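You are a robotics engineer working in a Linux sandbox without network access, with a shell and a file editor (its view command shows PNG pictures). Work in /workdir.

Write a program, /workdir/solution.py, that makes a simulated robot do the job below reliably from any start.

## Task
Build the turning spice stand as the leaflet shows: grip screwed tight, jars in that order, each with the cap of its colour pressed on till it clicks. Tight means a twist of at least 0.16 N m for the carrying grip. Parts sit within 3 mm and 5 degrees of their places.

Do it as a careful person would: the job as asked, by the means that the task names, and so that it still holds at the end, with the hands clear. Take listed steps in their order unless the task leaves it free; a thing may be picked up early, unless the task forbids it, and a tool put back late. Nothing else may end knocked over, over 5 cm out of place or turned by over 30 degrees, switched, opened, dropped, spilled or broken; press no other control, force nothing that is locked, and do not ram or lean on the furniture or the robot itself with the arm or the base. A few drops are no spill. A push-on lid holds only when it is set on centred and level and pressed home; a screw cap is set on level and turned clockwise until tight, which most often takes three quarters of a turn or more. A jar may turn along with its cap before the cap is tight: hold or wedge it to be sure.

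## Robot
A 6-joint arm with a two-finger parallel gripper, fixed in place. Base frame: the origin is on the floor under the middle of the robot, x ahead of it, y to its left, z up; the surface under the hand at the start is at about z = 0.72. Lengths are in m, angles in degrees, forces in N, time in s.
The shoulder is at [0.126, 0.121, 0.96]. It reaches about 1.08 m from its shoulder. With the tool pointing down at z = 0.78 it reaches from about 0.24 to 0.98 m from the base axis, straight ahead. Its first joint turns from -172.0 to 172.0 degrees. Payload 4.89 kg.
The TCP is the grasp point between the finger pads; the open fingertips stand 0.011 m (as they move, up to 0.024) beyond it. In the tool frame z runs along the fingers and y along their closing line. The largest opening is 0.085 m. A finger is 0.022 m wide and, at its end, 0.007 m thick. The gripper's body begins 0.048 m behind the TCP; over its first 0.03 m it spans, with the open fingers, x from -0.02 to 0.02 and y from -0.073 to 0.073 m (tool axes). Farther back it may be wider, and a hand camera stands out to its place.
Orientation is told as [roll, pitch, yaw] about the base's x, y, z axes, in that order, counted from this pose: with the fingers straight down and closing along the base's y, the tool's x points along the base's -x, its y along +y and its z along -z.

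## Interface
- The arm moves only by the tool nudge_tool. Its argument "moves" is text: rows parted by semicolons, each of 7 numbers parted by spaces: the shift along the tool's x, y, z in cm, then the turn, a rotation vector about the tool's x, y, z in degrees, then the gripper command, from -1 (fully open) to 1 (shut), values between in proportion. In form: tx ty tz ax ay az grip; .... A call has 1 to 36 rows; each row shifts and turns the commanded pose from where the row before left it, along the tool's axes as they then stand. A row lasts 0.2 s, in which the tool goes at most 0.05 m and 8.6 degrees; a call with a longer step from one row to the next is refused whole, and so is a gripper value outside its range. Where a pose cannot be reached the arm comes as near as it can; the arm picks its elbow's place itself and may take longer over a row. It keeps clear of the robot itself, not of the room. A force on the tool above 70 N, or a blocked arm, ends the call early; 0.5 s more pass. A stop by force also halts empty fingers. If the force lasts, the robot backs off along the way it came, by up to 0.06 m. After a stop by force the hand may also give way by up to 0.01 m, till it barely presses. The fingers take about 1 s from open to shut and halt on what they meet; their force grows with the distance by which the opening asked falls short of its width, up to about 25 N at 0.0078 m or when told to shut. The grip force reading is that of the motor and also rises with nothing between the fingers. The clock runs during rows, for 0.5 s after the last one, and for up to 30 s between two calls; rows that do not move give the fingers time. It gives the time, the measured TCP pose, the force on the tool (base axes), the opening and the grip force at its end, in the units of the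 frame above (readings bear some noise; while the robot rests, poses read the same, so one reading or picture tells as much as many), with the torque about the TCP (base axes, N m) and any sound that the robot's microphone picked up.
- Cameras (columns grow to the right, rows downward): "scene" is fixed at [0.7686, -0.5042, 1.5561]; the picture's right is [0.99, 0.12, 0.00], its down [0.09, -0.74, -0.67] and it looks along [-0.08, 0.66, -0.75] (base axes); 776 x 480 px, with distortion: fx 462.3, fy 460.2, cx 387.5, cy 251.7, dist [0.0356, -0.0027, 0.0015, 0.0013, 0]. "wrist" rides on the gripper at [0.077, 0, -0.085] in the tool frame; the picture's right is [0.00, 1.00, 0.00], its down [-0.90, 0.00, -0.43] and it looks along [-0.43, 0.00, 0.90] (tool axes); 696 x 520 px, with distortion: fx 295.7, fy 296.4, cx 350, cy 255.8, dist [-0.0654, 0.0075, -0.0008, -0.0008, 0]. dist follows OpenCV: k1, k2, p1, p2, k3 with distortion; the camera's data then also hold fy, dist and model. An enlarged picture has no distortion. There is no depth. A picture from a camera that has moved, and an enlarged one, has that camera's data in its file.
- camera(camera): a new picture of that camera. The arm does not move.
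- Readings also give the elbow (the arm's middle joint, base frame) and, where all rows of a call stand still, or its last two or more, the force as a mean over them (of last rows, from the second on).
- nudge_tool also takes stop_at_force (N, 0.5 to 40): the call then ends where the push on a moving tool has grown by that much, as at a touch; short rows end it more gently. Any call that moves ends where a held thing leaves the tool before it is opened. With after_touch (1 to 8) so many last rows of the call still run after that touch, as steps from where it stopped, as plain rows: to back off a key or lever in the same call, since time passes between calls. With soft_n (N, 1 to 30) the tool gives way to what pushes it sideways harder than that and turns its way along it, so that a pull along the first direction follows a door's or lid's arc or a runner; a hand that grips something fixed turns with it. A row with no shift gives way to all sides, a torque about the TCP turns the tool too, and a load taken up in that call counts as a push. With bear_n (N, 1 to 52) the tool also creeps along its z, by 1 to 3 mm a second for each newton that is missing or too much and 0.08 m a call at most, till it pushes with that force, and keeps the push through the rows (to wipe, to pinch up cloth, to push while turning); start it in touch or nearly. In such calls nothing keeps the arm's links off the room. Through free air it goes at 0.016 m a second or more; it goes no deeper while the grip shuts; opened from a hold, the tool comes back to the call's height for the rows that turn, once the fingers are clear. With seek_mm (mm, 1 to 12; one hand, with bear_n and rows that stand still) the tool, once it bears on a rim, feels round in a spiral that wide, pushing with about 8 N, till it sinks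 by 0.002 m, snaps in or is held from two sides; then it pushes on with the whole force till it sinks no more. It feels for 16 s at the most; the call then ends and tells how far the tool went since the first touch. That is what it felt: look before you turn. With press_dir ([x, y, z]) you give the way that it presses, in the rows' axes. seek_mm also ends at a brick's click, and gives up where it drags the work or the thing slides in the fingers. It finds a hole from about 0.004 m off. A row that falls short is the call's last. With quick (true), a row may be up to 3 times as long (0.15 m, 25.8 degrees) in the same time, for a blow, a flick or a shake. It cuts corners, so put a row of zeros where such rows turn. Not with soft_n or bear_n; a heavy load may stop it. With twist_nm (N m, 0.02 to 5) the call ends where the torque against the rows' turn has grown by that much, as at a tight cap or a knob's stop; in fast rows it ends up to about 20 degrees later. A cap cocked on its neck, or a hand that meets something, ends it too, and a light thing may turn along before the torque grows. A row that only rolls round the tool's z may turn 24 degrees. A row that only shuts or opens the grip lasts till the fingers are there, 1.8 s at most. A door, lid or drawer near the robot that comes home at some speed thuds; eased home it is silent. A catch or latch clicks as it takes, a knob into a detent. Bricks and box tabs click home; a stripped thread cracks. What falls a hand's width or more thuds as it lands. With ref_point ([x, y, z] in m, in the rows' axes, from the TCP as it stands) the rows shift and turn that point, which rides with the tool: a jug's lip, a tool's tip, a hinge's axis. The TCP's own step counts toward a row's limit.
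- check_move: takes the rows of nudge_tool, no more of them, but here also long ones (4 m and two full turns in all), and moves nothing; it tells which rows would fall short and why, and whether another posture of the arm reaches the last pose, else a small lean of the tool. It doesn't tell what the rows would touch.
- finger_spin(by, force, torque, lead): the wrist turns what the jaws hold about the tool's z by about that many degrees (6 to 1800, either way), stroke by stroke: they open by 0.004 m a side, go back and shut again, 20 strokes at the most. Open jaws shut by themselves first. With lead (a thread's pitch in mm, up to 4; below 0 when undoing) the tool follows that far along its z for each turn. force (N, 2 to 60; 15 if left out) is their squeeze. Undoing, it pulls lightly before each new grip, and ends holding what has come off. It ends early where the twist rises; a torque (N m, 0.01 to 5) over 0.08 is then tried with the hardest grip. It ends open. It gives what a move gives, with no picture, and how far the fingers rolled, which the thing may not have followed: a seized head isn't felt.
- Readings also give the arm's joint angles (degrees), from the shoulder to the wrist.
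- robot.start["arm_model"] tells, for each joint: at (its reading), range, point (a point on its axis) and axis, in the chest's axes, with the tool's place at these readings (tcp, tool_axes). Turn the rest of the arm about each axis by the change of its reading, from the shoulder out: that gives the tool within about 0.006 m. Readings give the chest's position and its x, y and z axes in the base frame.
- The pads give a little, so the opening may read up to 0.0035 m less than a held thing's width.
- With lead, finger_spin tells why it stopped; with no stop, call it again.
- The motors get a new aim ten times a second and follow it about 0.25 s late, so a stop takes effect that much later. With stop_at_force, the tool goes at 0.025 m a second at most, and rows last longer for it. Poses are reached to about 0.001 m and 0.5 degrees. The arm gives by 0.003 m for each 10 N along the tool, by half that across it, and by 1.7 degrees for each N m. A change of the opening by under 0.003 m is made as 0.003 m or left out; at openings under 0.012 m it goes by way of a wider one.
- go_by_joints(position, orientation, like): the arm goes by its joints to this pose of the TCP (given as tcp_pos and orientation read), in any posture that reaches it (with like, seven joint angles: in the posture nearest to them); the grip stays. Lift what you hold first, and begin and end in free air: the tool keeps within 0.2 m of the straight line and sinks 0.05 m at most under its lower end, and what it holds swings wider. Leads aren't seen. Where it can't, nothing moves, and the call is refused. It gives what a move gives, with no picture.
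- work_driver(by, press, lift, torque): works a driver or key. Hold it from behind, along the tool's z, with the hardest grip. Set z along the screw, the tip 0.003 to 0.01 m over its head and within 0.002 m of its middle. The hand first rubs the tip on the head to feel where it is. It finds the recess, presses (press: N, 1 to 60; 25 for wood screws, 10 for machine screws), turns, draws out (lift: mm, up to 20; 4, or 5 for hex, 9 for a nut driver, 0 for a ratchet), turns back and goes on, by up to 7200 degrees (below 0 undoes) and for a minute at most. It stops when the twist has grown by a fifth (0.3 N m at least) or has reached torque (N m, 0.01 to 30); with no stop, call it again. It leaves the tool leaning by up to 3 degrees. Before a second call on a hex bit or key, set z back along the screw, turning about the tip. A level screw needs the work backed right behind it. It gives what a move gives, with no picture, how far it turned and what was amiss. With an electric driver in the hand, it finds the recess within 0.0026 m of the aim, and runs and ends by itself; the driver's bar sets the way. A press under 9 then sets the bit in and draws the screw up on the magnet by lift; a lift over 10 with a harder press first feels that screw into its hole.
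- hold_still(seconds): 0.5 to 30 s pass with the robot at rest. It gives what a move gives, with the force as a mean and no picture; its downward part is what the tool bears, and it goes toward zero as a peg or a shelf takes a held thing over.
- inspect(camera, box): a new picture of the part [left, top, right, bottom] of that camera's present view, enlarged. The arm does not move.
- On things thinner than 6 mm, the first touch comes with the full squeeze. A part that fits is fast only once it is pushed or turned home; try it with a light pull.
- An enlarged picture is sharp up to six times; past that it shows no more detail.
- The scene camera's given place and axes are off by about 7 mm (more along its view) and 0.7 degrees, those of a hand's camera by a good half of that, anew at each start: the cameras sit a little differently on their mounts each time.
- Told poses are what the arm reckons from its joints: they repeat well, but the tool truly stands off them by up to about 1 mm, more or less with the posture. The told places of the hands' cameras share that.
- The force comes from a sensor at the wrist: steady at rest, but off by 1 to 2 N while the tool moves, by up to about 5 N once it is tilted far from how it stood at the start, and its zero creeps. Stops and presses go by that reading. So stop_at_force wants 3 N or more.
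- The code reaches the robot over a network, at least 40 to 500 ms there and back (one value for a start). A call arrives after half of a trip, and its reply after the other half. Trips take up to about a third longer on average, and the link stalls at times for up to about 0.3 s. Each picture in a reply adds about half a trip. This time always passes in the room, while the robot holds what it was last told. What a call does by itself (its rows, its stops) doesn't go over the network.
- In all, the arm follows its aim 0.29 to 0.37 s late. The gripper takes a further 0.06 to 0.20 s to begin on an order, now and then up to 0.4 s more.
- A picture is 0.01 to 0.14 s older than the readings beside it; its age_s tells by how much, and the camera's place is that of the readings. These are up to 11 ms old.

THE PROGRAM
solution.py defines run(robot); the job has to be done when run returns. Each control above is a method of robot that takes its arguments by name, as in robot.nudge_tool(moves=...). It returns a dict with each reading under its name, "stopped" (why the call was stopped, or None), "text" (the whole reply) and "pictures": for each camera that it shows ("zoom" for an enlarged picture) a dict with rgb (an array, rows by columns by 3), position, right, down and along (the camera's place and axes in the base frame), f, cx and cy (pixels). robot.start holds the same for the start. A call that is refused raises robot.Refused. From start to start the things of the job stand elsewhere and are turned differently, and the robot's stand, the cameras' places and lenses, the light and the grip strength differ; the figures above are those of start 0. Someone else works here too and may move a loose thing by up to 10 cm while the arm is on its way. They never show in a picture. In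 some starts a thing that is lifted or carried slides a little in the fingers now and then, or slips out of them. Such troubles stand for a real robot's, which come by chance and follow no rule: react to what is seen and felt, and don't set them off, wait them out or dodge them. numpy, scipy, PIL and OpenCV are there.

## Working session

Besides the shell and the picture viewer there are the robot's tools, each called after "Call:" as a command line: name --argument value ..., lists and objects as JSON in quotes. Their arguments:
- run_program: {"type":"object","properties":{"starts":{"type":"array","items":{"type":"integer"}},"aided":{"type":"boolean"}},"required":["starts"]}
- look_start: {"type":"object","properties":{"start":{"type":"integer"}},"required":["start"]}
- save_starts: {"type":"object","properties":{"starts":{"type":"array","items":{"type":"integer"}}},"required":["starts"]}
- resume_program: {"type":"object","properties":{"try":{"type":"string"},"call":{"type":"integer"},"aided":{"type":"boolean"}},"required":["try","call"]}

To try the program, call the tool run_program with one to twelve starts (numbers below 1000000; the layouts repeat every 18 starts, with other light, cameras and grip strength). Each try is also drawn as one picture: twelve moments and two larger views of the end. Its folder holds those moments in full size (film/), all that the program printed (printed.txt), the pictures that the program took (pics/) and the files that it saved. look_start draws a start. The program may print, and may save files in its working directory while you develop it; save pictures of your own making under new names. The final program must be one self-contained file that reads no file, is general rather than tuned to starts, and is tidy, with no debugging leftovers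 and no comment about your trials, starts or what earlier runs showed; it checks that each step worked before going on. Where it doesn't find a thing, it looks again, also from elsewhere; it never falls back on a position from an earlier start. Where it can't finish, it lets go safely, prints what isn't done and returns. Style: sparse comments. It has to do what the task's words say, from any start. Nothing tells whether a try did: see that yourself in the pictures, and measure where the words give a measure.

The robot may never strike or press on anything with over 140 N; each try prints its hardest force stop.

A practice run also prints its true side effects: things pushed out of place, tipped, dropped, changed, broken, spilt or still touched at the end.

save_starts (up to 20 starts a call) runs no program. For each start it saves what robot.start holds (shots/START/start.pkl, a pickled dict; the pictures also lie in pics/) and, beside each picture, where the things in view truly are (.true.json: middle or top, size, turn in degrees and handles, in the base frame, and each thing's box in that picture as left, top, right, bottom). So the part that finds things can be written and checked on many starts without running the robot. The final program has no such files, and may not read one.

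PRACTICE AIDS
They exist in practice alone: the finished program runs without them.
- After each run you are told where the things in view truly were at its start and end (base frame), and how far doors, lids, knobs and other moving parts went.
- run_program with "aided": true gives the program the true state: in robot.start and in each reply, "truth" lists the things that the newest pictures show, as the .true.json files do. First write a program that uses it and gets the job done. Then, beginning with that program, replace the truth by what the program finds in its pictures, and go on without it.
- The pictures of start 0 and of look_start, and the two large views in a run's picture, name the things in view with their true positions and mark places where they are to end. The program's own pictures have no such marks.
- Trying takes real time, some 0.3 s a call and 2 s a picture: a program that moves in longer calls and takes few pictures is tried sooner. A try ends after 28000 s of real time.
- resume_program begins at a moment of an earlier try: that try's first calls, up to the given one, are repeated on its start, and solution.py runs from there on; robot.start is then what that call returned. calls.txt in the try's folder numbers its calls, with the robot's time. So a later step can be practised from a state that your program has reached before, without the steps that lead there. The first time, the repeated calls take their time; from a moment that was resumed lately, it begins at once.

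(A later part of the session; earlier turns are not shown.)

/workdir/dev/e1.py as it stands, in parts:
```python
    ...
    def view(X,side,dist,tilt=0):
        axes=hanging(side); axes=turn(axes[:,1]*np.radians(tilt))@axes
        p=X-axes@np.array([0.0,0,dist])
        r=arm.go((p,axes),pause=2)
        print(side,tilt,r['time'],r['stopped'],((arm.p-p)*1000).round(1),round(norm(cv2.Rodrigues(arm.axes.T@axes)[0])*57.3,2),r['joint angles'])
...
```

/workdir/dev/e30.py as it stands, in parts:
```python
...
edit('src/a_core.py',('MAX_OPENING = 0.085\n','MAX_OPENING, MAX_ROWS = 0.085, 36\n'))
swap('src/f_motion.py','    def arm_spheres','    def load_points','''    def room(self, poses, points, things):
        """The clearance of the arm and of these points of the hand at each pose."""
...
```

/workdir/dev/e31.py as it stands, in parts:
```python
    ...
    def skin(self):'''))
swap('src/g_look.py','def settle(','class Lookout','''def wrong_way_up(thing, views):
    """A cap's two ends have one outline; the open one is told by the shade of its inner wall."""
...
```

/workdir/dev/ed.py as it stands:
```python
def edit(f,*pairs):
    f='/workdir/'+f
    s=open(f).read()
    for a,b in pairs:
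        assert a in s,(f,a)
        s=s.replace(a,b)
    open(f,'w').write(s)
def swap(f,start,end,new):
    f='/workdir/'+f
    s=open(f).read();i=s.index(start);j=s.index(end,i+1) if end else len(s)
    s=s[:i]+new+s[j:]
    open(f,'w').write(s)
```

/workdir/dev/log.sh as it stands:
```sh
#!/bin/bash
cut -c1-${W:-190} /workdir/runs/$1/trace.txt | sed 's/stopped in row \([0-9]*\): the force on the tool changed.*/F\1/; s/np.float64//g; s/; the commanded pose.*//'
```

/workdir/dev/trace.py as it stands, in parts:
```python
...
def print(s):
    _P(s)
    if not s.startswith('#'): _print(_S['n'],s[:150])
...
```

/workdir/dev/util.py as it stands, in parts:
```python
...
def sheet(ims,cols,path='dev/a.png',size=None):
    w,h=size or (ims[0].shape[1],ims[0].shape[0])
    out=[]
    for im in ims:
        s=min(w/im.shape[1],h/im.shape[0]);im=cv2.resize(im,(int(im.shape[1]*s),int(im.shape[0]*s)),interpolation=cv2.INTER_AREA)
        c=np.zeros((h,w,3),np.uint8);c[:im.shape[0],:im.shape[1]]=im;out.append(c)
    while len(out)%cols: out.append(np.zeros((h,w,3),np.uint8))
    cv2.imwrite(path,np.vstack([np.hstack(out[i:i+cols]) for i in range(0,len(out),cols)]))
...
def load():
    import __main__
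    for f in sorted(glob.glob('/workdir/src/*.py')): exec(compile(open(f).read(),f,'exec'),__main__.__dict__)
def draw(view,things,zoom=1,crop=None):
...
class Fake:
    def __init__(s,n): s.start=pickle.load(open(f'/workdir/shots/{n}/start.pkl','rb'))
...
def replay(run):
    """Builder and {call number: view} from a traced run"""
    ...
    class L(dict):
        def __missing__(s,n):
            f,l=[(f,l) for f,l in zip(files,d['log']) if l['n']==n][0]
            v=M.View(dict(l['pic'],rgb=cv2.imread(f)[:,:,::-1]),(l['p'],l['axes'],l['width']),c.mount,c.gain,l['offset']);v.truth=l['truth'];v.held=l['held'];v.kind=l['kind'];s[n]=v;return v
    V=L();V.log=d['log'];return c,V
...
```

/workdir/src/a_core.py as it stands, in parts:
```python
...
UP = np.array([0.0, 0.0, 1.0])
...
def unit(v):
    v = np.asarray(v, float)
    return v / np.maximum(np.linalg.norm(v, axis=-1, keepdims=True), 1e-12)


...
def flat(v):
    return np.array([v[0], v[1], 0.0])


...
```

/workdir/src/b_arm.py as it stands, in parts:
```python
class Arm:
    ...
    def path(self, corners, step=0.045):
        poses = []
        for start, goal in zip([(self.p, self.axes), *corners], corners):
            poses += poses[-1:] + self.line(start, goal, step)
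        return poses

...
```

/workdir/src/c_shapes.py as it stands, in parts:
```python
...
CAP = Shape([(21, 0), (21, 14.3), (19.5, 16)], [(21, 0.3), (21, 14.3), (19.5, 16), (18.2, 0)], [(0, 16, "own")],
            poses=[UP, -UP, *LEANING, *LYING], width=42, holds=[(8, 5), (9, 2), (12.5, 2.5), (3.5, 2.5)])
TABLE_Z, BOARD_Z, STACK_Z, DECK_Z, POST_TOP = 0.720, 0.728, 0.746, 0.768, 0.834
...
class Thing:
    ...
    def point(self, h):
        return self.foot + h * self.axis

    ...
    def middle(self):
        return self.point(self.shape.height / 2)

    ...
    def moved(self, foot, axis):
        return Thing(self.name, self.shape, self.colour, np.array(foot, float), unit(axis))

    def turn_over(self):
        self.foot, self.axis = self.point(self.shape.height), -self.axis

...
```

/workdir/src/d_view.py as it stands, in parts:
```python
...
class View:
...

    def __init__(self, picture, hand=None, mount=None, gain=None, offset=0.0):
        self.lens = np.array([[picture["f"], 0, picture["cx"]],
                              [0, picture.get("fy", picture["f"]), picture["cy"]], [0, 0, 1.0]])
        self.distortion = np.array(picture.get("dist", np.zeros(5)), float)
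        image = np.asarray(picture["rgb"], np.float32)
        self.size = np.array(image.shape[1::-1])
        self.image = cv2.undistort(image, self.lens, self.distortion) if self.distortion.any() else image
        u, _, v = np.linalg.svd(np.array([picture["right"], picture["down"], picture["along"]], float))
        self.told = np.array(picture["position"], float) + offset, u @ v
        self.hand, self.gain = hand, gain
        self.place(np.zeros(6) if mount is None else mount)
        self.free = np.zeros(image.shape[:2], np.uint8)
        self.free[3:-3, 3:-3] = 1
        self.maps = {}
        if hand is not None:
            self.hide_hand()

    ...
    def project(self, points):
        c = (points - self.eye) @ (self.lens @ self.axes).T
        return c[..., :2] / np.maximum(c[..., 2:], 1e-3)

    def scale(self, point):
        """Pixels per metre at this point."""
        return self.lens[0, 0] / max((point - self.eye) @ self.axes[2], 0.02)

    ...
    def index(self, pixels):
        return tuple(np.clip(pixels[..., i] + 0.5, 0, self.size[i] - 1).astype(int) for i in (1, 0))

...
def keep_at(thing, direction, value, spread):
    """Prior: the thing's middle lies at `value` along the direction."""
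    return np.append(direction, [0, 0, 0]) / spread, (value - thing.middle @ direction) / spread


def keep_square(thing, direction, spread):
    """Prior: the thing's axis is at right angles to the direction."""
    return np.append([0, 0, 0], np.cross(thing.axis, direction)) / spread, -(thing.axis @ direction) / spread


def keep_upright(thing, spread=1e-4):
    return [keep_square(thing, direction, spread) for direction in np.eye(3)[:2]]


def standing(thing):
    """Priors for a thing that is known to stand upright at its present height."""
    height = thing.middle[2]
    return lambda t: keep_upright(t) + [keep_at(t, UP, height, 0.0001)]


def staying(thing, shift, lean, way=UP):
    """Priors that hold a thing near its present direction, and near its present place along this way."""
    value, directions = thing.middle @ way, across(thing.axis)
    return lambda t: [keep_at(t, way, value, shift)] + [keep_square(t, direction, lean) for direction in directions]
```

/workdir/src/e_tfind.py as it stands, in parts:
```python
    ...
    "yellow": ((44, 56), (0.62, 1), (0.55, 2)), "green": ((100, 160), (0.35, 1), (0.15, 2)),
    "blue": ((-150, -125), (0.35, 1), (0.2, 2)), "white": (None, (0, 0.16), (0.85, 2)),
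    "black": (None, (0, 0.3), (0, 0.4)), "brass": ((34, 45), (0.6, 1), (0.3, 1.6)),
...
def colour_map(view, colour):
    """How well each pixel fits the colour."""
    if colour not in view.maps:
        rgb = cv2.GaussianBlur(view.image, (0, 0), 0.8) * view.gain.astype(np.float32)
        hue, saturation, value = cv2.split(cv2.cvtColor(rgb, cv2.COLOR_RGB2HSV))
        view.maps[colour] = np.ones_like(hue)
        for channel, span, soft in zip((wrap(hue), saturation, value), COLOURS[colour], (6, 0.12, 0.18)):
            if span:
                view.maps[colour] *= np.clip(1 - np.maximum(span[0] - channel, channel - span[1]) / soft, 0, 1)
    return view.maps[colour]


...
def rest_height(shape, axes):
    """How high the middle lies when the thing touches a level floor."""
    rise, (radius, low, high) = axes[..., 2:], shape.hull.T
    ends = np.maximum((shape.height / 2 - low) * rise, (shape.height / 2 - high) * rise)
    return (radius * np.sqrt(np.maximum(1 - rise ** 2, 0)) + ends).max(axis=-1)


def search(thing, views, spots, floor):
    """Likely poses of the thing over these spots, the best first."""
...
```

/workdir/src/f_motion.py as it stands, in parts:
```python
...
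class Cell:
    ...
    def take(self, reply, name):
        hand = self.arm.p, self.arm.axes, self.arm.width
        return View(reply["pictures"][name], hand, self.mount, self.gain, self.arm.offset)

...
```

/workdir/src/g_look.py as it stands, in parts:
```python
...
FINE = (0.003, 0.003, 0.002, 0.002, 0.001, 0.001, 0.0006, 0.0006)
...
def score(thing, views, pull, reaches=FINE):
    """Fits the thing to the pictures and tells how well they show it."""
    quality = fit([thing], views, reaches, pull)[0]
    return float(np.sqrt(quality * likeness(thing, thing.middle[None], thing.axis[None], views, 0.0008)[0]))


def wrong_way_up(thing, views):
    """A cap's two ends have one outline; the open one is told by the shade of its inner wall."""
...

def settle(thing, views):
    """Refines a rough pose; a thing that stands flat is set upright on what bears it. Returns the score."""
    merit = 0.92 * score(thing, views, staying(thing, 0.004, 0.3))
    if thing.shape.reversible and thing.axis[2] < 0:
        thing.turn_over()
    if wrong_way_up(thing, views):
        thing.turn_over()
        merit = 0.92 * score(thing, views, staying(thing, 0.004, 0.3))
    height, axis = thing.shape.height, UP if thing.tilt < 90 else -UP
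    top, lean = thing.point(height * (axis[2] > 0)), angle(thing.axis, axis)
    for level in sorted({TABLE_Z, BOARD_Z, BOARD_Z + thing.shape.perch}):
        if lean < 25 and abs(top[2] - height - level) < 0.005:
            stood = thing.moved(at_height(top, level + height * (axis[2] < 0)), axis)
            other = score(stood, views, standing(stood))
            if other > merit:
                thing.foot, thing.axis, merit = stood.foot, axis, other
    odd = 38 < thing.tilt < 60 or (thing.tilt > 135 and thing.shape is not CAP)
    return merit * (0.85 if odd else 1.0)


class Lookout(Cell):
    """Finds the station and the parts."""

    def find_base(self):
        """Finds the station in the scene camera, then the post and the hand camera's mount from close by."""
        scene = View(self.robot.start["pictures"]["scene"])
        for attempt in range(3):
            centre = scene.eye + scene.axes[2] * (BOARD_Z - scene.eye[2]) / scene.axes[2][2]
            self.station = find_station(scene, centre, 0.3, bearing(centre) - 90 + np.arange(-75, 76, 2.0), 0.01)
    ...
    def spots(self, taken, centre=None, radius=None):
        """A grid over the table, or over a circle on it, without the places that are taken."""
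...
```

Call:
run_program --starts '[11,6,7]' --aided true

```text
start 11: the program ran to its end; ended at 422 s after 208 calls; force stops 0; side effects: none; picture: runs/013_start11/film.png
truly, at the start (base frame, m): bearing washer middle [0.729, 0.305, 0.742], turned -45.0 degrees; ball ring middle [0.789, 0.245, 0.743], turned -45.0 degrees; bearing washer middle [0.585, 0.465, 0.742], turned -45.0 degrees; turntable middle [0.391, 0.322, 0.748], turned 132.0 degrees; brass collar middle [0.431, 0.521, 0.736], turned 61.0 degrees; salt jar middle [0.95, -0.02, 0.758], turned -62.0 degrees; pepper jar middle [1.057, 0.011, 0.758], turned -68.0 degrees; chilli jar middle [0.835, 0.002, 0.758], turned 137.0 degrees; curry jar middle [0.871, 0.184, 0.758], turned -174.0 degrees; thyme jar middle [0.648, 0.349, 0.758], turned 113.0 degrees; ginger jar middle [0.993, -0.092, 0.758], turned 62.0 degrees; toothpick jar middle [0.924, 0.107, 0.758], turned -84.0 degrees; carrying grip middle [0.411, 0.579, 0.743], turned 154.0 degrees; white jar cap middle [0.756, -0.037, 0.736], turned -145.0 degrees; black jar cap middle [0.533, 0.249, 0.736], turned -11.0 degrees; red jar cap middle [0.68, -0.113, 0.728], turned 135.0 degrees
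truly, at the end (base frame, m): bearing washer middle [0.729, 0.305, 0.742], turned -45.0 degrees; ball ring middle [0.789, 0.245, 0.743], turned -45.0 degrees; bearing washer middle [0.585, 0.465, 0.742], turned -45.0 degrees; turntable middle [0.391, 0.322, 0.748], turned 132.0 degrees; brass collar middle [0.431, 0.521, 0.736], turned 61.0 degrees; salt jar middle [0.95, -0.02, 0.758], turned -62.0 degrees; pepper jar middle [1.057, 0.011, 0.758], turned -68.0 degrees; chilli jar middle [0.835, 0.002, 0.758], turned 137.0 degrees; curry jar middle [0.871, 0.184, 0.758], turned -174.0 degrees; thyme jar middle [0.648, 0.349, 0.758], turned 113.0 degrees; ginger jar middle [0.993, -0.092, 0.758], turned 62.0 degrees; toothpick jar middle [0.924, 0.107, 0.758], turned -84.0 degrees; carrying grip middle [0.411, 0.579, 0.743], turned 154.0 degrees; white jar cap middle [0.464, -0.012, 0.728], turned 169.0 degrees; black jar cap middle [0.533, 0.249, 0.736], turned -11.0 degrees; red jar cap middle [0.61, -0.127, 0.728], turned -60.0 degrees
200 staging: no room to put the white cap down
201 Stopped: no room to put the white cap down.
202 Stopped: no room to put the white cap down.
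208 Not done: lower washer, ball ring, upper washer, turntable, brass collar, carrying grip, toothpick jar, ginger jar, thyme jar, curry jar, chilli jar,

start 6: the program ran to its end; ended at 616 s after 324 calls; force stops 0; side effects: none; picture: runs/013_start6/film.png
truly, at the start (base frame, m): bearing washer middle [0.8, 0.376, 0.742], turned -45.0 degrees; ball ring middle [0.86, 0.316, 0.743], turned -45.0 degrees; bearing washer middle [0.656, 0.536, 0.742], turned -45.0 degrees; turntable middle [0.412, 0.489, 0.748], turned 21.0 degrees; brass collar middle [0.641, 0.635, 0.733], turned -61.0 degrees; salt jar middle [1.096, 0.009, 0.758], turned 124.0 degrees; pepper jar middle [0.822, 0.077, 0.758], turned -81.0 degrees; chilli jar middle [0.928, 0.142, 0.758], turned -45.0 degrees; curry jar middle [0.865, 0.201, 0.758], turned 79.0 degrees; thyme jar middle [0.681, 0.387, 0.758], turned 9.0 degrees; ginger jar middle [0.977, 0.178, 0.758], turned -43.0 degrees; toothpick jar middle [1.049, 0.208, 0.758], turned 15.0 degrees; carrying grip middle [0.581, 0.67, 0.743], turned -98.0 degrees; white jar cap middle [0.957, -0.016, 0.736], turned 35.0 degrees; black jar cap middle [0.575, 0.116, 0.728], turned -35.0 degrees; red jar cap middle [0.804, -0.089, 0.728], turned 94.0 degrees
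truly, at the end (base frame, m): bearing washer middle [0.8, 0.376, 0.742], turned -45.0 degrees; ball ring middle [0.86, 0.316, 0.743], turned -45.0 degrees; bearing washer middle [0.656, 0.536, 0.742], turned -45.0 degrees; turntable middle [0.529, 0.486, 0.748], turned 11.0 degrees; brass collar middle [0.641, 0.635, 0.733], turned -61.0 degrees; salt jar middle [1.096, 0.009, 0.758], turned 124.0 degrees; pepper jar middle [0.822, 0.077, 0.758], turned -81.0 degrees; chilli jar middle [0.928, 0.142, 0.758], turned -45.0 degrees; curry jar middle [0.865, 0.201, 0.758], turned 79.0 degrees; thyme jar middle [0.681, 0.387, 0.758], turned 9.0 degrees; ginger jar middle [0.977, 0.178, 0.758], turned -43.0 degrees; toothpick jar middle [1.049, 0.208, 0.758], turned 15.0 degrees; carrying grip middle [0.581, 0.67, 0.743], turned -98.0 degrees; white jar cap middle [0.891, -0.026, 0.736], turned -26.0 degrees; black jar cap middle [0.575, 0.116, 0.728], turned -35.0 degrees; red jar cap middle [0.804, -0.089, 0.728], turned 94.0 degrees
319 staging: the arm did not get through (stopped in row 8: the held thing left the tool; the commanded pose is now the measured one)
324 Not done: lower washer, ball ring, upper washer, turntable, brass collar, carrying grip, toothpick jar, ginger jar, thyme jar, curry jar, chilli jar,

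start 7: the program ran to its end; ended at 903 s after 464 calls; force stops 0; side effects: none; picture: runs/013_start7/film.png
truly, at the start (base frame, m): bearing washer middle [0.658, 0.376, 0.742], turned -45.0 degrees; ball ring middle [0.718, 0.316, 0.743], turned -45.0 degrees; bearing washer middle [0.515, 0.536, 0.742], turned -45.0 degrees; turntable middle [0.298, 0.448, 0.748], turned 125.0 degrees; brass collar middle [0.422, 0.596, 0.736], turned -69.0 degrees; salt jar middle [0.877, 0.014, 0.758], turned 49.0 degrees; pepper jar middle [0.988, 0.052, 0.758], turned 129.0 degrees; chilli jar middle [0.949, -0.067, 0.75], turned 163.0 degrees; curry jar middle [0.609, 0.446, 0.758], turned -66.0 degrees; thyme jar middle [0.778, 0.228, 0.758], turned 158.0 degrees; ginger jar middle [0.652, 0.02, 0.758], turned 134.0 degrees; toothpick jar middle [0.955, 0.118, 0.758], turned -118.0 degrees; carrying grip middle [0.354, 0.659, 0.743], turned -159.0 degrees; white jar cap middle [0.768, 0.037, 0.736], turned -115.0 degrees; black jar cap middle [0.426, 0.309, 0.736], turned -161.0 degrees; red jar cap middle [0.674, -0.058, 0.728], turned -118.0 degrees
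truly, at the end (base frame, m): bearing washer middle [0.658, 0.376, 0.742], turned -45.0 degrees; ball ring middle [0.718, 0.316, 0.743], turned -45.0 degrees; bearing washer middle [0.515, 0.536, 0.742], turned -45.0 degrees; turntable middle [0.202, 0.288, 0.74], turned 131.0 degrees; brass collar middle [0.422, 0.596, 0.736], turned -69.0 degrees; salt jar middle [0.877, 0.014, 0.758], turned 49.0 degrees; pepper jar middle [0.988, 0.052, 0.758], turned 129.0 degrees; chilli jar middle [0.949, -0.067, 0.75], turned 163.0 degrees; curry jar middle [0.609, 0.446, 0.758], turned -66.0 degrees; thyme jar middle [0.778, 0.228, 0.758], turned 158.0 degrees; ginger jar middle [0.652, 0.02, 0.758], turned 134.0 degrees; toothpick jar middle [0.955, 0.118, 0.758], turned -118.0 degrees; carrying grip middle [0.354, 0.659, 0.743], turned -159.0 degrees; white jar cap middle [0.809, 0.077, 0.749], turned 150.0 degrees; black jar cap middle [0.426, 0.309, 0.736], turned -161.0 degrees; red jar cap middle [0.674, -0.058, 0.728], turned -118.0 degrees
328 staging: the white cap could not be taken up
464 Not done: lower washer, ball ring, upper washer, turntable, brass collar, carrying grip, toothpick jar, ginger jar, thyme jar, curry jar, chilli jar,
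```

```bash
cd /workdir; for s in 11 6 7; do echo == $s; W=150 dev/log.sh 013_start$s | grep -v -E "nudge_tool|survey|set_aside|measure_held" | sed "s/'//g; s/score //" | cut -c1-112 | awk -v s=$s '/FETCH/{f=1} f||s==11'; done
```

```text
== 11
[15 18] find_base ([645.2, 163.8, 728.0], [0.0, 0.0, 0.1], [0.8, -0.3, -5.7, -0.8, 0.3, 7.0])
[56 110] look_for (white cap, 0.03, True, [221.4, -62.7], 1, err[1.0, -0.0, 0.8] tilt 1/0)
[56 110] plan_grasp white cap cost 97 rest 70 tool 44 span 0.042 open 0.058
[62 130] pick (white cap, True, [0.67], err[0.9, -0.7, 0.6] tilt 179/0, 0.042)
[72 147] STATE white cap err[3.6, 0.7, 0.9] tilt 90/90
[81 156] look_for (white cap, 0.03, True, [178.6, -62.2], 90, err[0.9, 0.5, 0.1] tilt 90/90)
[81 156] plan_grasp white cap cost 46 rest 25 tool 55 span 0.042 open 0.058
[87 169] pick (white cap, True, [0.62], err[0.8, -0.6, -0.5] tilt 90/90, 0.0417)
[97 185] STATE white cap err[0.6, 1.2, 0.0] tilt 0/180
[106 195] look_for (red cap, 0.03, True, [221.7, -169.8], 0, err[1.7, -0.2, 0.0] tilt 0/0)
[106 195] plan_grasp red cap cost 97 rest 70 tool 45 span 0.042 open 0.058
[112 217] pick (red cap, True, [0.68], err[1.5, -0.3, -0.0] tilt 180/0, 0.0417)
[122 234] STATE red cap err[1.6, 1.4, 1.1] tilt 90/93
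[131 245] look_for (red cap, 0.03, True, [180.4, -231.1], 93, err[1.2, 0.4, 0.7] tilt 93/93)
[131 245] plan_grasp red cap cost 45 rest 25 tool 53 span 0.042 open 0.058
[137 258] pick (red cap, True, [0.77], err[1.9, 0.0, 0.3] tilt 87/93, 0.0408)
[147 274] STATE red cap err[-0.5, 0.9, 0.0] tilt 0/180
[179 326] FETCH white cap err[1.6, 1.7, 0.0] tilt 180/180
[188 369] look_for (white cap, 0.03, True, [181.0, -59.7], 179, err[1.4, 0.5, 1.2] tilt 179/180)
[188 369] plan_grasp white cap cost 96 rest 70 tool 45 span 0.042 open 0.058
[194 389] pick (white cap, True, [0.83], err[1.2, 0.1, 1.0] tilt 179/180, 0.0417)
[200 400] staging: no room to put the white cap down
[201 403] Stopped: no room to put the white cap down.
[202 406] Stopped: no room to put the white cap down.
[208 422] Not done: lower washer, ball ring, upper washer, turntable, brass collar, carrying grip, toothpick jar
== 6
[179 331] FETCH white cap err[0.4, -0.3, 0.0] tilt 180/180
[188 374] look_for (white cap, 0.03, True, [301.9, -60.6], 180, err[0.5, -0.0, 0.0] tilt 180/180)
[188 374] plan_grasp white cap cost 97 rest 70 tool 45 span 0.042 open 0.058
[194 390] pick (white cap, True, [0.76], err[0.5, -0.8, -0.1] tilt 180/180, 0.0405)
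[210 420] look_for (white cap, 0.03, True, [297.1, -62.8], 90, err[0.6, -0.3, 0.1] tilt 90/90)
[210 420] plan_grasp white cap cost 49 rest 25 tool 46 span 0.042 open 0.058
[216 436] pick (white cap, True, [0.58], err[0.3, 0.6, -0.2] tilt 90/90, 0.042)
[223 448] plan_grasp white cap cost 1 rest 0 tool 0 span 0.042 open 0.058
[226 453] pick (white cap, False, [0.29], err[-0.2, 0.5, 0.0] tilt 0/0, 0.0583)
[235 468] look_for (white cap, 0.14, True, [300.1, -57.9], 0, err[0.2, 0.1, 0.0] tilt 0/0)
[235 468] plan_grasp white cap cost 1 rest 0 tool 0 span 0.042 open 0.058
[241 479] pick (white cap, True, [0.44], err[-0.0, -0.9, 0.1] tilt 0/0, 0.0416)
[251 491] STATE white cap err[-0.1, 0.5, 0.0] tilt 0/0
[251 491] FETCH blue cap 
[260 502] look_for (blue cap, 0.03, True, [389.5, -227.6], 180, )
[260 502] plan_grasp blue cap cost 97 rest 70 tool 45 span 0.042 open 0.058
[266 519] pick (blue cap, True, [0.87], , 0.0412)
[282 544] look_for (blue cap, 0.03, True, [391.7, -229.1], 90, )
[282 544] plan_grasp blue cap cost 47 rest 25 tool 55 span 0.042 open 0.058
[288 556] pick (blue cap, True, [0.76], , 0.0412)
[295 570] plan_grasp blue cap cost 1 rest 0 tool 0 span 0.042 open 0.058
[301 580] pick (blue cap, True, [0.78], , 0.0416)
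[311 593] STATE blue cap 
[311 593] plan_grasp turntable cost 0 rest 0 tool 0 span 0.03 open 0.046
[317 605] pick (turntable, True, [0.58], err[1.1, -0.0, 0.0] tilt 0/0, 0.0289)
[319 607] staging: the arm did not get through (stopped in row 8: the held thing left the tool
[324 616] Not done: lower washer, ball ring, upper washer, turntable, brass collar, carrying grip, toothpick jar
== 7
[180 362] FETCH white cap err[0.7, -1.9, 0.0] tilt 180/180
[189 407] look_for (white cap, 0.03, True, [240.8, 90.5], 180, err[0.6, -1.9, 1.1] tilt 180/180)
[189 407] plan_grasp white cap cost 96 rest 70 tool 45 span 0.042 open 0.058
[195 427] pick (white cap, True, [0.81], err[0.3, -2.0, 1.0] tilt 180/180, 0.0405)
[211 453] look_for (white cap, 0.03, True, [273.5, 60.0], 103, err[-0.9, -4.6, 3.2] tilt 103/90)
[211 453] plan_grasp white cap cost 50 rest 25 tool 48 span 0.042 open 0.058
[214 458] pick (white cap, False, [0.34], err[-0.6, -4.5, 2.1] tilt 103/90, 0.058)
[223 471] look_for (white cap, 0.03, True, [273.0, 61.0], 99, err[-0.6, -3.6, 2.3] tilt 99/90)
[223 471] plan_grasp white cap cost 49 rest 25 tool 49 span 0.042 open 0.058
[226 477] pick (white cap, False, [0.34], err[-0.2, -3.6, 1.8] tilt 99/90, 0.058)
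[235 488] look_for (white cap, 0.14, True, [273.1, 62.7], 89, err[0.8, -2.5, 1.1] tilt 89/90)
[244 501] look_for (white cap, 0.03, True, [273.6, 60.0], 102, err[-0.9, -4.6, 3.1] tilt 102/90)
[244 501] plan_grasp white cap cost 50 rest 25 tool 48 span 0.042 open 0.058
[247 507] pick (white cap, False, [0.35], err[-0.4, -4.5, 2.1] tilt 102/90, 0.058)
[256 518] look_for (white cap, 0.14, True, [273.2, 62.5], 94, err[0.6, -2.7, 1.5] tilt 94/90)
[265 531] look_for (white cap, 0.03, True, [273.1, 61.8], 100, err[0.1, -3.1, 1.0] tilt 100/90)
[265 531] plan_grasp white cap cost 50 rest 25 tool 46 span 0.042 open 0.058
[268 538] pick (white cap, False, [0.36], err[-0.3, -3.1, 1.5] tilt 100/90, 0.058)
[277 549] look_for (white cap, 0.14, True, [273.2, 62.8], 89, err[0.9, -2.4, 1.5] tilt 89/90)
[286 562] look_for (white cap, 0.03, True, [273.0, 61.8], 100, err[0.1, -3.0, 0.8] tilt 100/90)
[286 562] plan_grasp white cap cost 50 rest 25 tool 46 span 0.042 open 0.058
[289 568] pick (white cap, False, [0.38], err[-0.3, -3.1, 1.6] tilt 100/90, 0.058)
[298 579] look_for (white cap, 0.14, True, [273.0, 62.2], 85, err[0.3, -2.7, 1.3] tilt 85/90)
[307 592] look_for (white cap, 0.03, True, [273.8, 59.8], 103, err[-0.9, -5.0, 2.8] tilt 103/90)
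[307 592] plan_grasp white cap cost 50 rest 25 tool 49 span 0.042 open 0.058
[310 598] pick (white cap, False, [0.35], err[-0.9, -4.7, 1.8] tilt 103/90, 0.058)
[319 609] look_for (white cap, 0.14, True, [273.1, 62.8], 89, err[0.8, -2.4, 0.7] tilt 89/90)
[328 622] look_for (white cap, 0.03, True, [273.5, 60.5], 101, err[-0.6, -4.3, 2.9] tilt 101/90)
[328 622] staging: the white cap could not be taken up
[329 625] FETCH blue cap 
[338 637] look_for (blue cap, 0.03, True, [300.7, -28.3], 180, )
[338 637] plan_grasp blue cap cost 97 rest 70 tool 45 span 0.042 open 0.058
[344 659] pick (blue cap, True, [0.86], , 0.0416)
[360 691] look_for (blue cap, 0.03, True, [331.2, -30.5], 90, )
[360 691] plan_grasp blue cap cost 49 rest 25 tool 43 span 0.042 open 0.058
[366 704] pick (blue cap, True, [0.79], , 0.042)
[373 718] plan_grasp blue cap cost 1 rest 0 tool 0 span 0.042 open 0.058
[379 730] pick (blue cap, True, [0.8], , 0.042)
[389 745] STATE blue cap 
[389 745] plan_grasp turntable cost 0 rest 0 tool 0 span 0.03 open 0.046
[395 757] pick (turntable, True, [0.59], err[1.1, -1.1, -0.0] tilt 0/0, 0.03)
[402 766] STATE turntable err[3.0, -0.2, 64.6] tilt 0/6
[434 827] FETCH turntable err[0.8, -2.1, 0.1] tilt 6/6
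[443 868] look_for (turntable, 0.03, True, [-271.6, 87.0], 7, err[0.5, -1.5, 0.2] tilt 7/6)
[443 868] plan_grasp turntable cost 2 rest 0 tool 7 span 0.03 open 0.046
[449 879] pick (turntable, True, [0.65], err[0.2, -1.7, 0.0] tilt 7/6, 0.0284)
[460 895] STATE turntable err[-0.1, -0.5, 0.0] tilt 0/0
[464 903] Not done: lower washer, ball ring, upper washer, turntable, brass collar, carrying grip, toothpick jar
```

```bash
cd /workdir; W=170 dev/log.sh 013_start11 | awk -F'[][ ]' '$2>=194' | cut -c1-170; cat > dev/t30.py <<'E'
import sys,os;sys.path.insert(0,'dev');from util import *;load()
ims=[]
for run,ns in (('013_start11',(197,)),('013_start6',(226,241)),('013_start7',(205,208,211,214))):
    c,V=replay(run);t=c.caps[6]
    for n in ns:
        v=V[n];o=tr(v,'white jar cap');mid=np.array(o['centre']);u=v.project(mid);h=int(.04*v.scale(mid))
        im=cv2.warpAffine(v.image[:,:,::-1].clip(0,255).astype(np.uint8),np.array([[1,0,h-u[0]],[0,1,h-u[1]]],float),(2*h,2*h));ims.append(cv2.resize(im,(400,400),interpolation=cv2.INTER_CUBIC))
        rgb=cv2.GaussianBlur(v.image,(0,0),3)*v.gain.astype(np.float32);print(run,n,cv2.cvtColor(rgb,cv2.COLOR_RGB2HSV)[v.index(u)].round(2),o)
sheet(ims,4)
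E
python3 dev/t30.py
```

```text
[194 389] pick ('white cap', True, 'score [0.83]', 'err[1.2, 0.1, 1.0] tilt 179/180', 0.0417)
[197 395] measure_held ('score [0.0, 0.37]', [0.8, -0.0, 17.8], [-0.494, 0.0, 0.87], 'err[0.6, 0.0, -0.9] tilt 106/90')
[199 399]     nudge_tool {'stop_at_force': 4} [-0.6, -2.4, 5.9] z 0.7619 F4
[200 400] staging: no room to put the white cap down
[201 403] Stopped: no room to put the white cap down.
[202 406] Stopped: no room to put the white cap down.
[203 414]     nudge_tool {'stop_at_force': 4} [-1.6, -2.6, 6.0] z 0.7626 F33
[208 422] Not done: lower washer, ball ring, upper washer, turntable, brass collar, carrying grip, toothpick jar, ginger jar, thyme jar, curry jar, chilli jar, pepper jar
013_start11 197 [43.62  0.19  0.35] {'name': 'white jar cap', 'centre': [0.459, 0.02, 0.777], 'size': [0.042, 0.042, 0.016], 'yaw': 149.0, 'tilt': 90, 'foot_top_z': [0.753, 0.801]}
013_start6 226 [40.85  0.14  0.68] {'name': 'white jar cap', 'centre': [0.892, -0.024, 0.736], 'size': [0.042, 0.042, 0.016], 'yaw': -28.0, 'tilt': 0, 'foot_top_z': [0.728, 0.744]}Traceback (most recent call last):
  File "/workdir/dev/t30.py", line 6, in <module>
    v=V[n];o=tr(v,'white jar cap');mid=np.array(o['centre']);u=v.project(mid);h=int(.04*v.scale(mid))
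      ~^^^
  File "/workdir/dev/util.py", line 113, in __missing__
    f,l=[(f,l) for f,l in zip(files,d['log']) if l['n']==n][0]
        ~~~~~~~~~~~~~~~~~~~~~~~~~~~~~~~~~~~~~~~~~~~~~~~~~~~^^^
IndexError: list index out of range
```

View /workdir/dev/a.png

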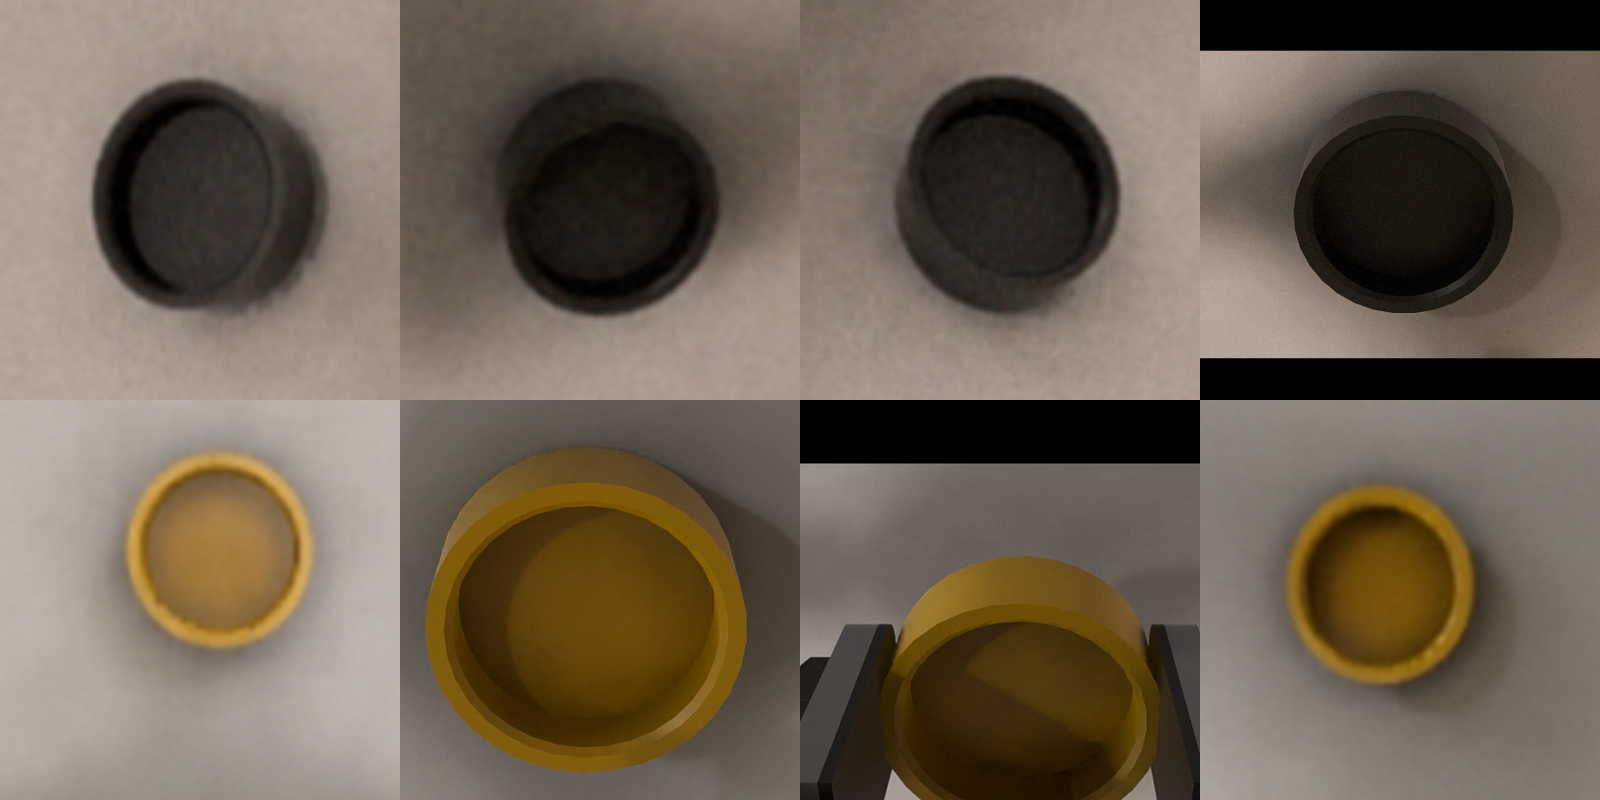

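```bash
cd /workdir; sed -i "s/(226,241)/(226,238)/" dev/t30.py; python3 dev/t30.py | cut -c1-60
```

```text
013_start11 197 [43.62  0.19  0.35] {'name': 'white jar cap'
013_start6 226 [40.85  0.14  0.68] {'name': 'white jar cap',
013_start6 238 [41.98  0.13  0.7 ] {'name': 'white jar cap',
013_start7 205 [51.3   0.07  0.96] {'name': 'white jar cap',
013_start7 208 [1.9418e+02 1.1000e-01 1.4500e+00] {'name': '
013_start7 211 [8.87e+01 2.00e-02 1.11e+00] {'name': 'white 
013_start7 214 [41.19  0.26  0.38] {'name': 'white jar cap',
```

View /workdir/dev/a.png

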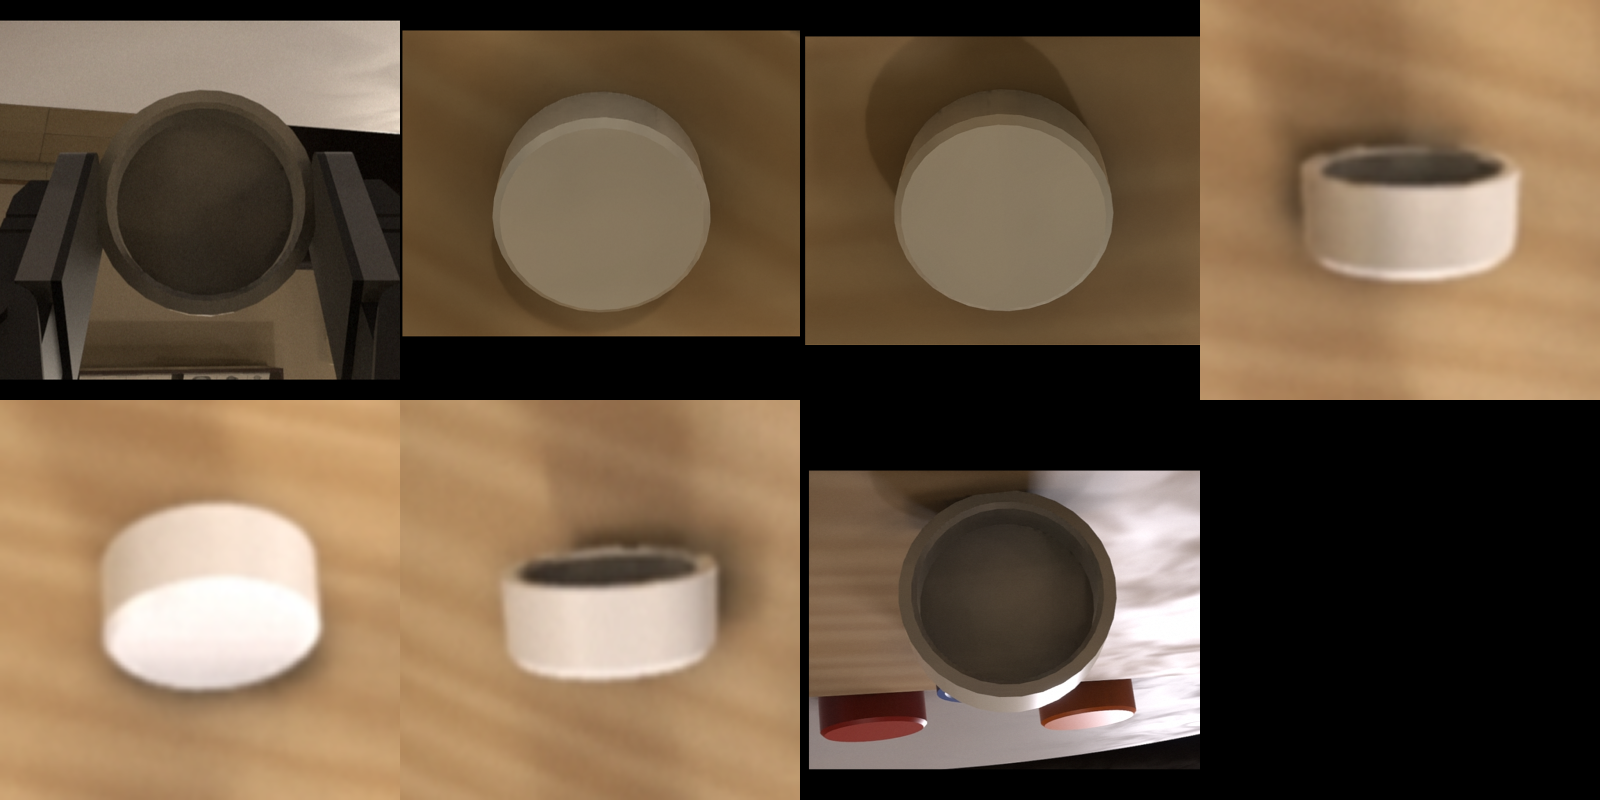

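```bash
cd /workdir; cat > dev/t31.py <<'E'
import sys,os;sys.path.insert(0,'dev');from util import *;load()
c,V=replay('013_start7');t=c.caps[6];vs=[V[n] for n in (205,208,211)];o=np.array(tr(vs[0],'white jar cap')['centre'])
ims=[]
for p in search(t,vs,c.spots([],o,.03),c.floor)[:8]:
    a=p.axis.copy();q=p.moved(p.foot,p.axis);s0=score(q,vs,staying(q,.004,.3));w=wrong_way_up(q,vs);m=settle(p,vs)
    print(a.round(2),'|',round(s0,2),q.axis.round(2),((q.middle-o)*1000).round(1),w,'|',round(m,2),p.axis.round(2),((p.middle-o)*1000).round(1),wrong_way_up(p,vs))
    if len(ims)<9: ims+=[draw(v,[p],crop=.035) for v in vs]
sheet(ims,3,size=(300,300))
E
python3 dev/t31.py
```

```text
[ 0.51  0.84 -0.16] | 0.44 [ 0.51  0.85 -0.14] [-0.3 -3.4  2.4] False | 0.4 [ 0.51  0.85 -0.14] [-0.3 -3.4  2.4] False
[-0.51 -0.85  0.17] | 0.5 [-0.49 -0.85  0.21] [-0.8 -4.8  2.1] True | 0.42 [ 0.49  0.84 -0.22] [-0.9 -4.6  3.2] False
[-0.31 -0.69  0.66] | 0.35 [-0.29 -0.7   0.65] [ 1.3 -1.2 -0.3] True | 0.31 [ 0.3   0.71 -0.63] [ 1.4 -0.8  0.3] False
[ 0.5   0.53 -0.69] | 0.33 [ 0.53  0.51 -0.68] [ 1.3 -1.2  0. ] False | 0.3 [ 0.53  0.51 -0.68] [ 1.3 -1.2  0. ] False
```

```bash
cd /workdir; cat > dev/e32.py <<'E'
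import sys,re;sys.path.insert(0,'/workdir/dev')
from ed import *
swap('src/g_look.py','def settle(','class Lookout','''def flat_poses(thing):
    """Poses near the thing's own in which it stands or lies flat on the table, the board or a peg."""
    shape = thing.shape
    levels = sorted({TABLE_Z, BOARD_Z, BOARD_Z + shape.perch})
    for level, axis in itertools.product(levels, (UP, -UP, unit(flat(thing.axis)))):
        anchor = shape.height * (1 + axis[2]) / 2  # the upper end is seen best
        foot = thing.point(anchor) - anchor * axis
        sink = foot[2] + axis[2] * shape.height / 2 - rest_height(shape, axis) - level
        if axis @ thing.axis > 0.9 and abs(sink) < 0.005:
            yield thing.moved(foot - sink * UP, axis)


def settle(thing, views):
    """Refines a rough pose, preferring one in which the thing rests flat. Returns the score."""
    merit = 0.92 * score(thing, views, staying(thing, 0.004, 0.3))
    if thing.shape.reversible and thing.axis[2] < 0:
        thing.turn_over()
    for pose in list(flat_poses(thing)):
        other = score(pose, views, resting(pose), FINE if pose.axis[2] else (0.005,) * 3 + FINE)
        if other > merit:
            thing.foot, thing.axis, merit = pose.foot, pose.axis.round(3), other
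    if wrong_way_up(thing, views):
        thing.turn_over()
    odd = 38 < thing.tilt < 60 or (thing.tilt > 135 and thing.shape is not CAP)
    return merit * (0.85 if odd else 1.0)


''')
swap('src/d_view.py','def standing(thing)','def staying','''def resting(thing):
    """Priors for a thing that is known to stand or lie flat at its present height."""
    height, stands = thing.middle[2], abs(thing.axis[2]) > 0.5
    return lambda t: [keep_at(t, UP, height, 0.0001), *(keep_upright(t) if stands else [keep_square(t, UP, 1e-4)])]


''')
import glob
for f in glob.glob('/workdir/src/*.py'):
    s=open(f).read();t=re.sub(r'\bstanding\(','resting(',s)
    if t!=s: open(f,'w').write(t)
edit('src/d_view.py',('''    def __init__(self, picture, hand=None, mount=None, gain=None, offset=0.0):''','''    def __init__(self, picture, hand=None, mount=None, gain=None, offset=0.0, shaded=False):'''),
 ('self.hand, self.gain = hand, gain','self.hand, self.gain, self.shaded = hand, gain, shaded'))
edit('src/f_motion.py',('self.mount, self.gain, self.arm.offset)','self.mount, self.gain, self.arm.offset, shaded=name == "zoom")'))
edit('src/e_tfind.py',('''    """How well each pixel fits the colour."""''','''    """How well each pixel fits the colour; in the hand's shade, colour tells less."""'''),
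('''/ soft, 0, 1)
    return view.maps[colour]''','''/ soft, 0, 1)
        view.maps[colour] = np.maximum(view.maps[colour], 0.5 * view.shaded)
    return view.maps[colour]'''),
('"white": (None, (0, 0.16), (0.85, 2))','"white": (None, (0, 0.17), (0.78, 2))'))
edit('dev/util.py',("c.mount,c.gain,l['offset']);","c.mount,c.gain,l['offset'],l['kind']=='inspect');"))
E
python3 dev/e32.py; grep -n "round(3)" src/g_look.py; python3 dev/t31.py; python3 dev/t27.py 010 012 013
```

```text
56:            thing.foot, thing.axis, merit = pose.foot, pose.axis.round(3), other
[ 0.51  0.84 -0.16] | 0.44 [ 0.51  0.85 -0.14] [-0.3 -3.4  2.4] False | 0.51 [-0.52 -0.86  0.  ] [ 1.  -1.8 -0. ] False
[-0.52 -0.84  0.15] | 0.5 [-0.5  -0.84  0.21] [-0.9 -4.8  2.1] True | 0.59 [-0.51 -0.86  0.  ] [ 0.8 -2.   0. ] False
[-0.29 -0.66  0.69] | 0.35 [-0.28 -0.67  0.69] [ 1.  -1.5 -0.3] True | 0.33 [ 0.28  0.67 -0.69] [ 1.  -1.5 -0.3] False
[ 0.51  0.51 -0.69] | 0.34 [ 0.53  0.5  -0.68] [ 1.5 -1.7 -1. ] False | 0.32 [ 0.53  0.5  -0.68] [ 1.5 -1.7 -1. ] False
010_start10 229 ginger jar 1 [0.57, 0.73, 0.72] [-0.8 -0.1  0.5] 0 2
010_start16 84 turntable 1 [0.51, 0.6, 0.65] [ 0.5 -0.5 -0.6] 0 0
010_start16 227 ginger jar 0 [0.65, 0.66, 0.69] [ 0.6 -0.4 -2.4] 0 1
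010_start16 238 ginger jar 1 [0.62, 0.72, 0.73] [-1.  -0.3 -1.6] 0 0
010_start16 405 salt jar 0 [0.7, 0.68, 0.64] [ 1.8  0.1 -1.8] 0 1
010_start2 211 ginger jar 1 [0.61, 0.69, 0.7] [ 0.9 -0.7 -0.7] 0 0
010_start5 194 toothpick jar 1 [0.54, 0.64, 0.62] [ 1.2 -0.6 -2.4] 0 0
010_start5 205 toothpick jar 1 [0.6, 0.7, 0.67] [ 0.4 -0.1 -1.2] 0 0
010_start9 136 carrying grip 1 [0.49, 0.7, 0.71] [ 0.6 -0.4  2.3] 0 2
010_start9 514 white cap 0 [0.71, 0.73, 0.73] [ 0.8 -0.1 -2. ] 0 1
012_start13 257 brass collar 0 [0.81, 0.76, 0.77] [ 0.9 -0.2 -0.5] 0 179
012_start13 270 brass collar 0 [0.75, 0.76, 0.76] [-0.5 -0.6 -0.1] 0 180
012_start3 89 black cap 1 [0.54, 0.66, 0.71] [-2.4 -0.4  7. ] 0 180
012_start3 230 black cap 0 [0.67, 0.67, 0.67] [ 0.1  0.2 -2.4] 0 179
012_start3 255 brass collar 0 [0.61, 0.63, 0.63] [-0.9  0.4  0.1] 0 179
012_start3 268 brass collar 0 [0.7, 0.72, 0.72] [-0.9  0.4 -0.3] 0 180
013_start11 90 white cap 0 [0.63, 0.62, 0.64] [-0.6  0.2 -1.9] 0 179
013_start11 140 red cap 0 [0.7, 0.77, 0.82] [-0.8  1.1 -2.3] 0 179
013_start6 90 white cap 0 [0.63, 0.65, 0.58] [-1.7 -0.2 -0.2] 0 180
013_start6 219 white cap 1 [0.68, 0.77, 0.77] [ 0.  -0.3 -1.9] 0 1
013_start7 66 white cap 1 [0.44, 0.57, 0.56] [ 1.8  1.1 -5.3] 90 90
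013_start7 91 white cap 1 [0.53, 0.64, 0.64] [ 0.7  0.8 -2.8] 0 178
[ 9.22690887e-03  4.88831526e-02 -3.40128076e-01 -1.38930308e+01] [ 0.73625581  0.46461755  1.06174225 47.88028794] 129
```

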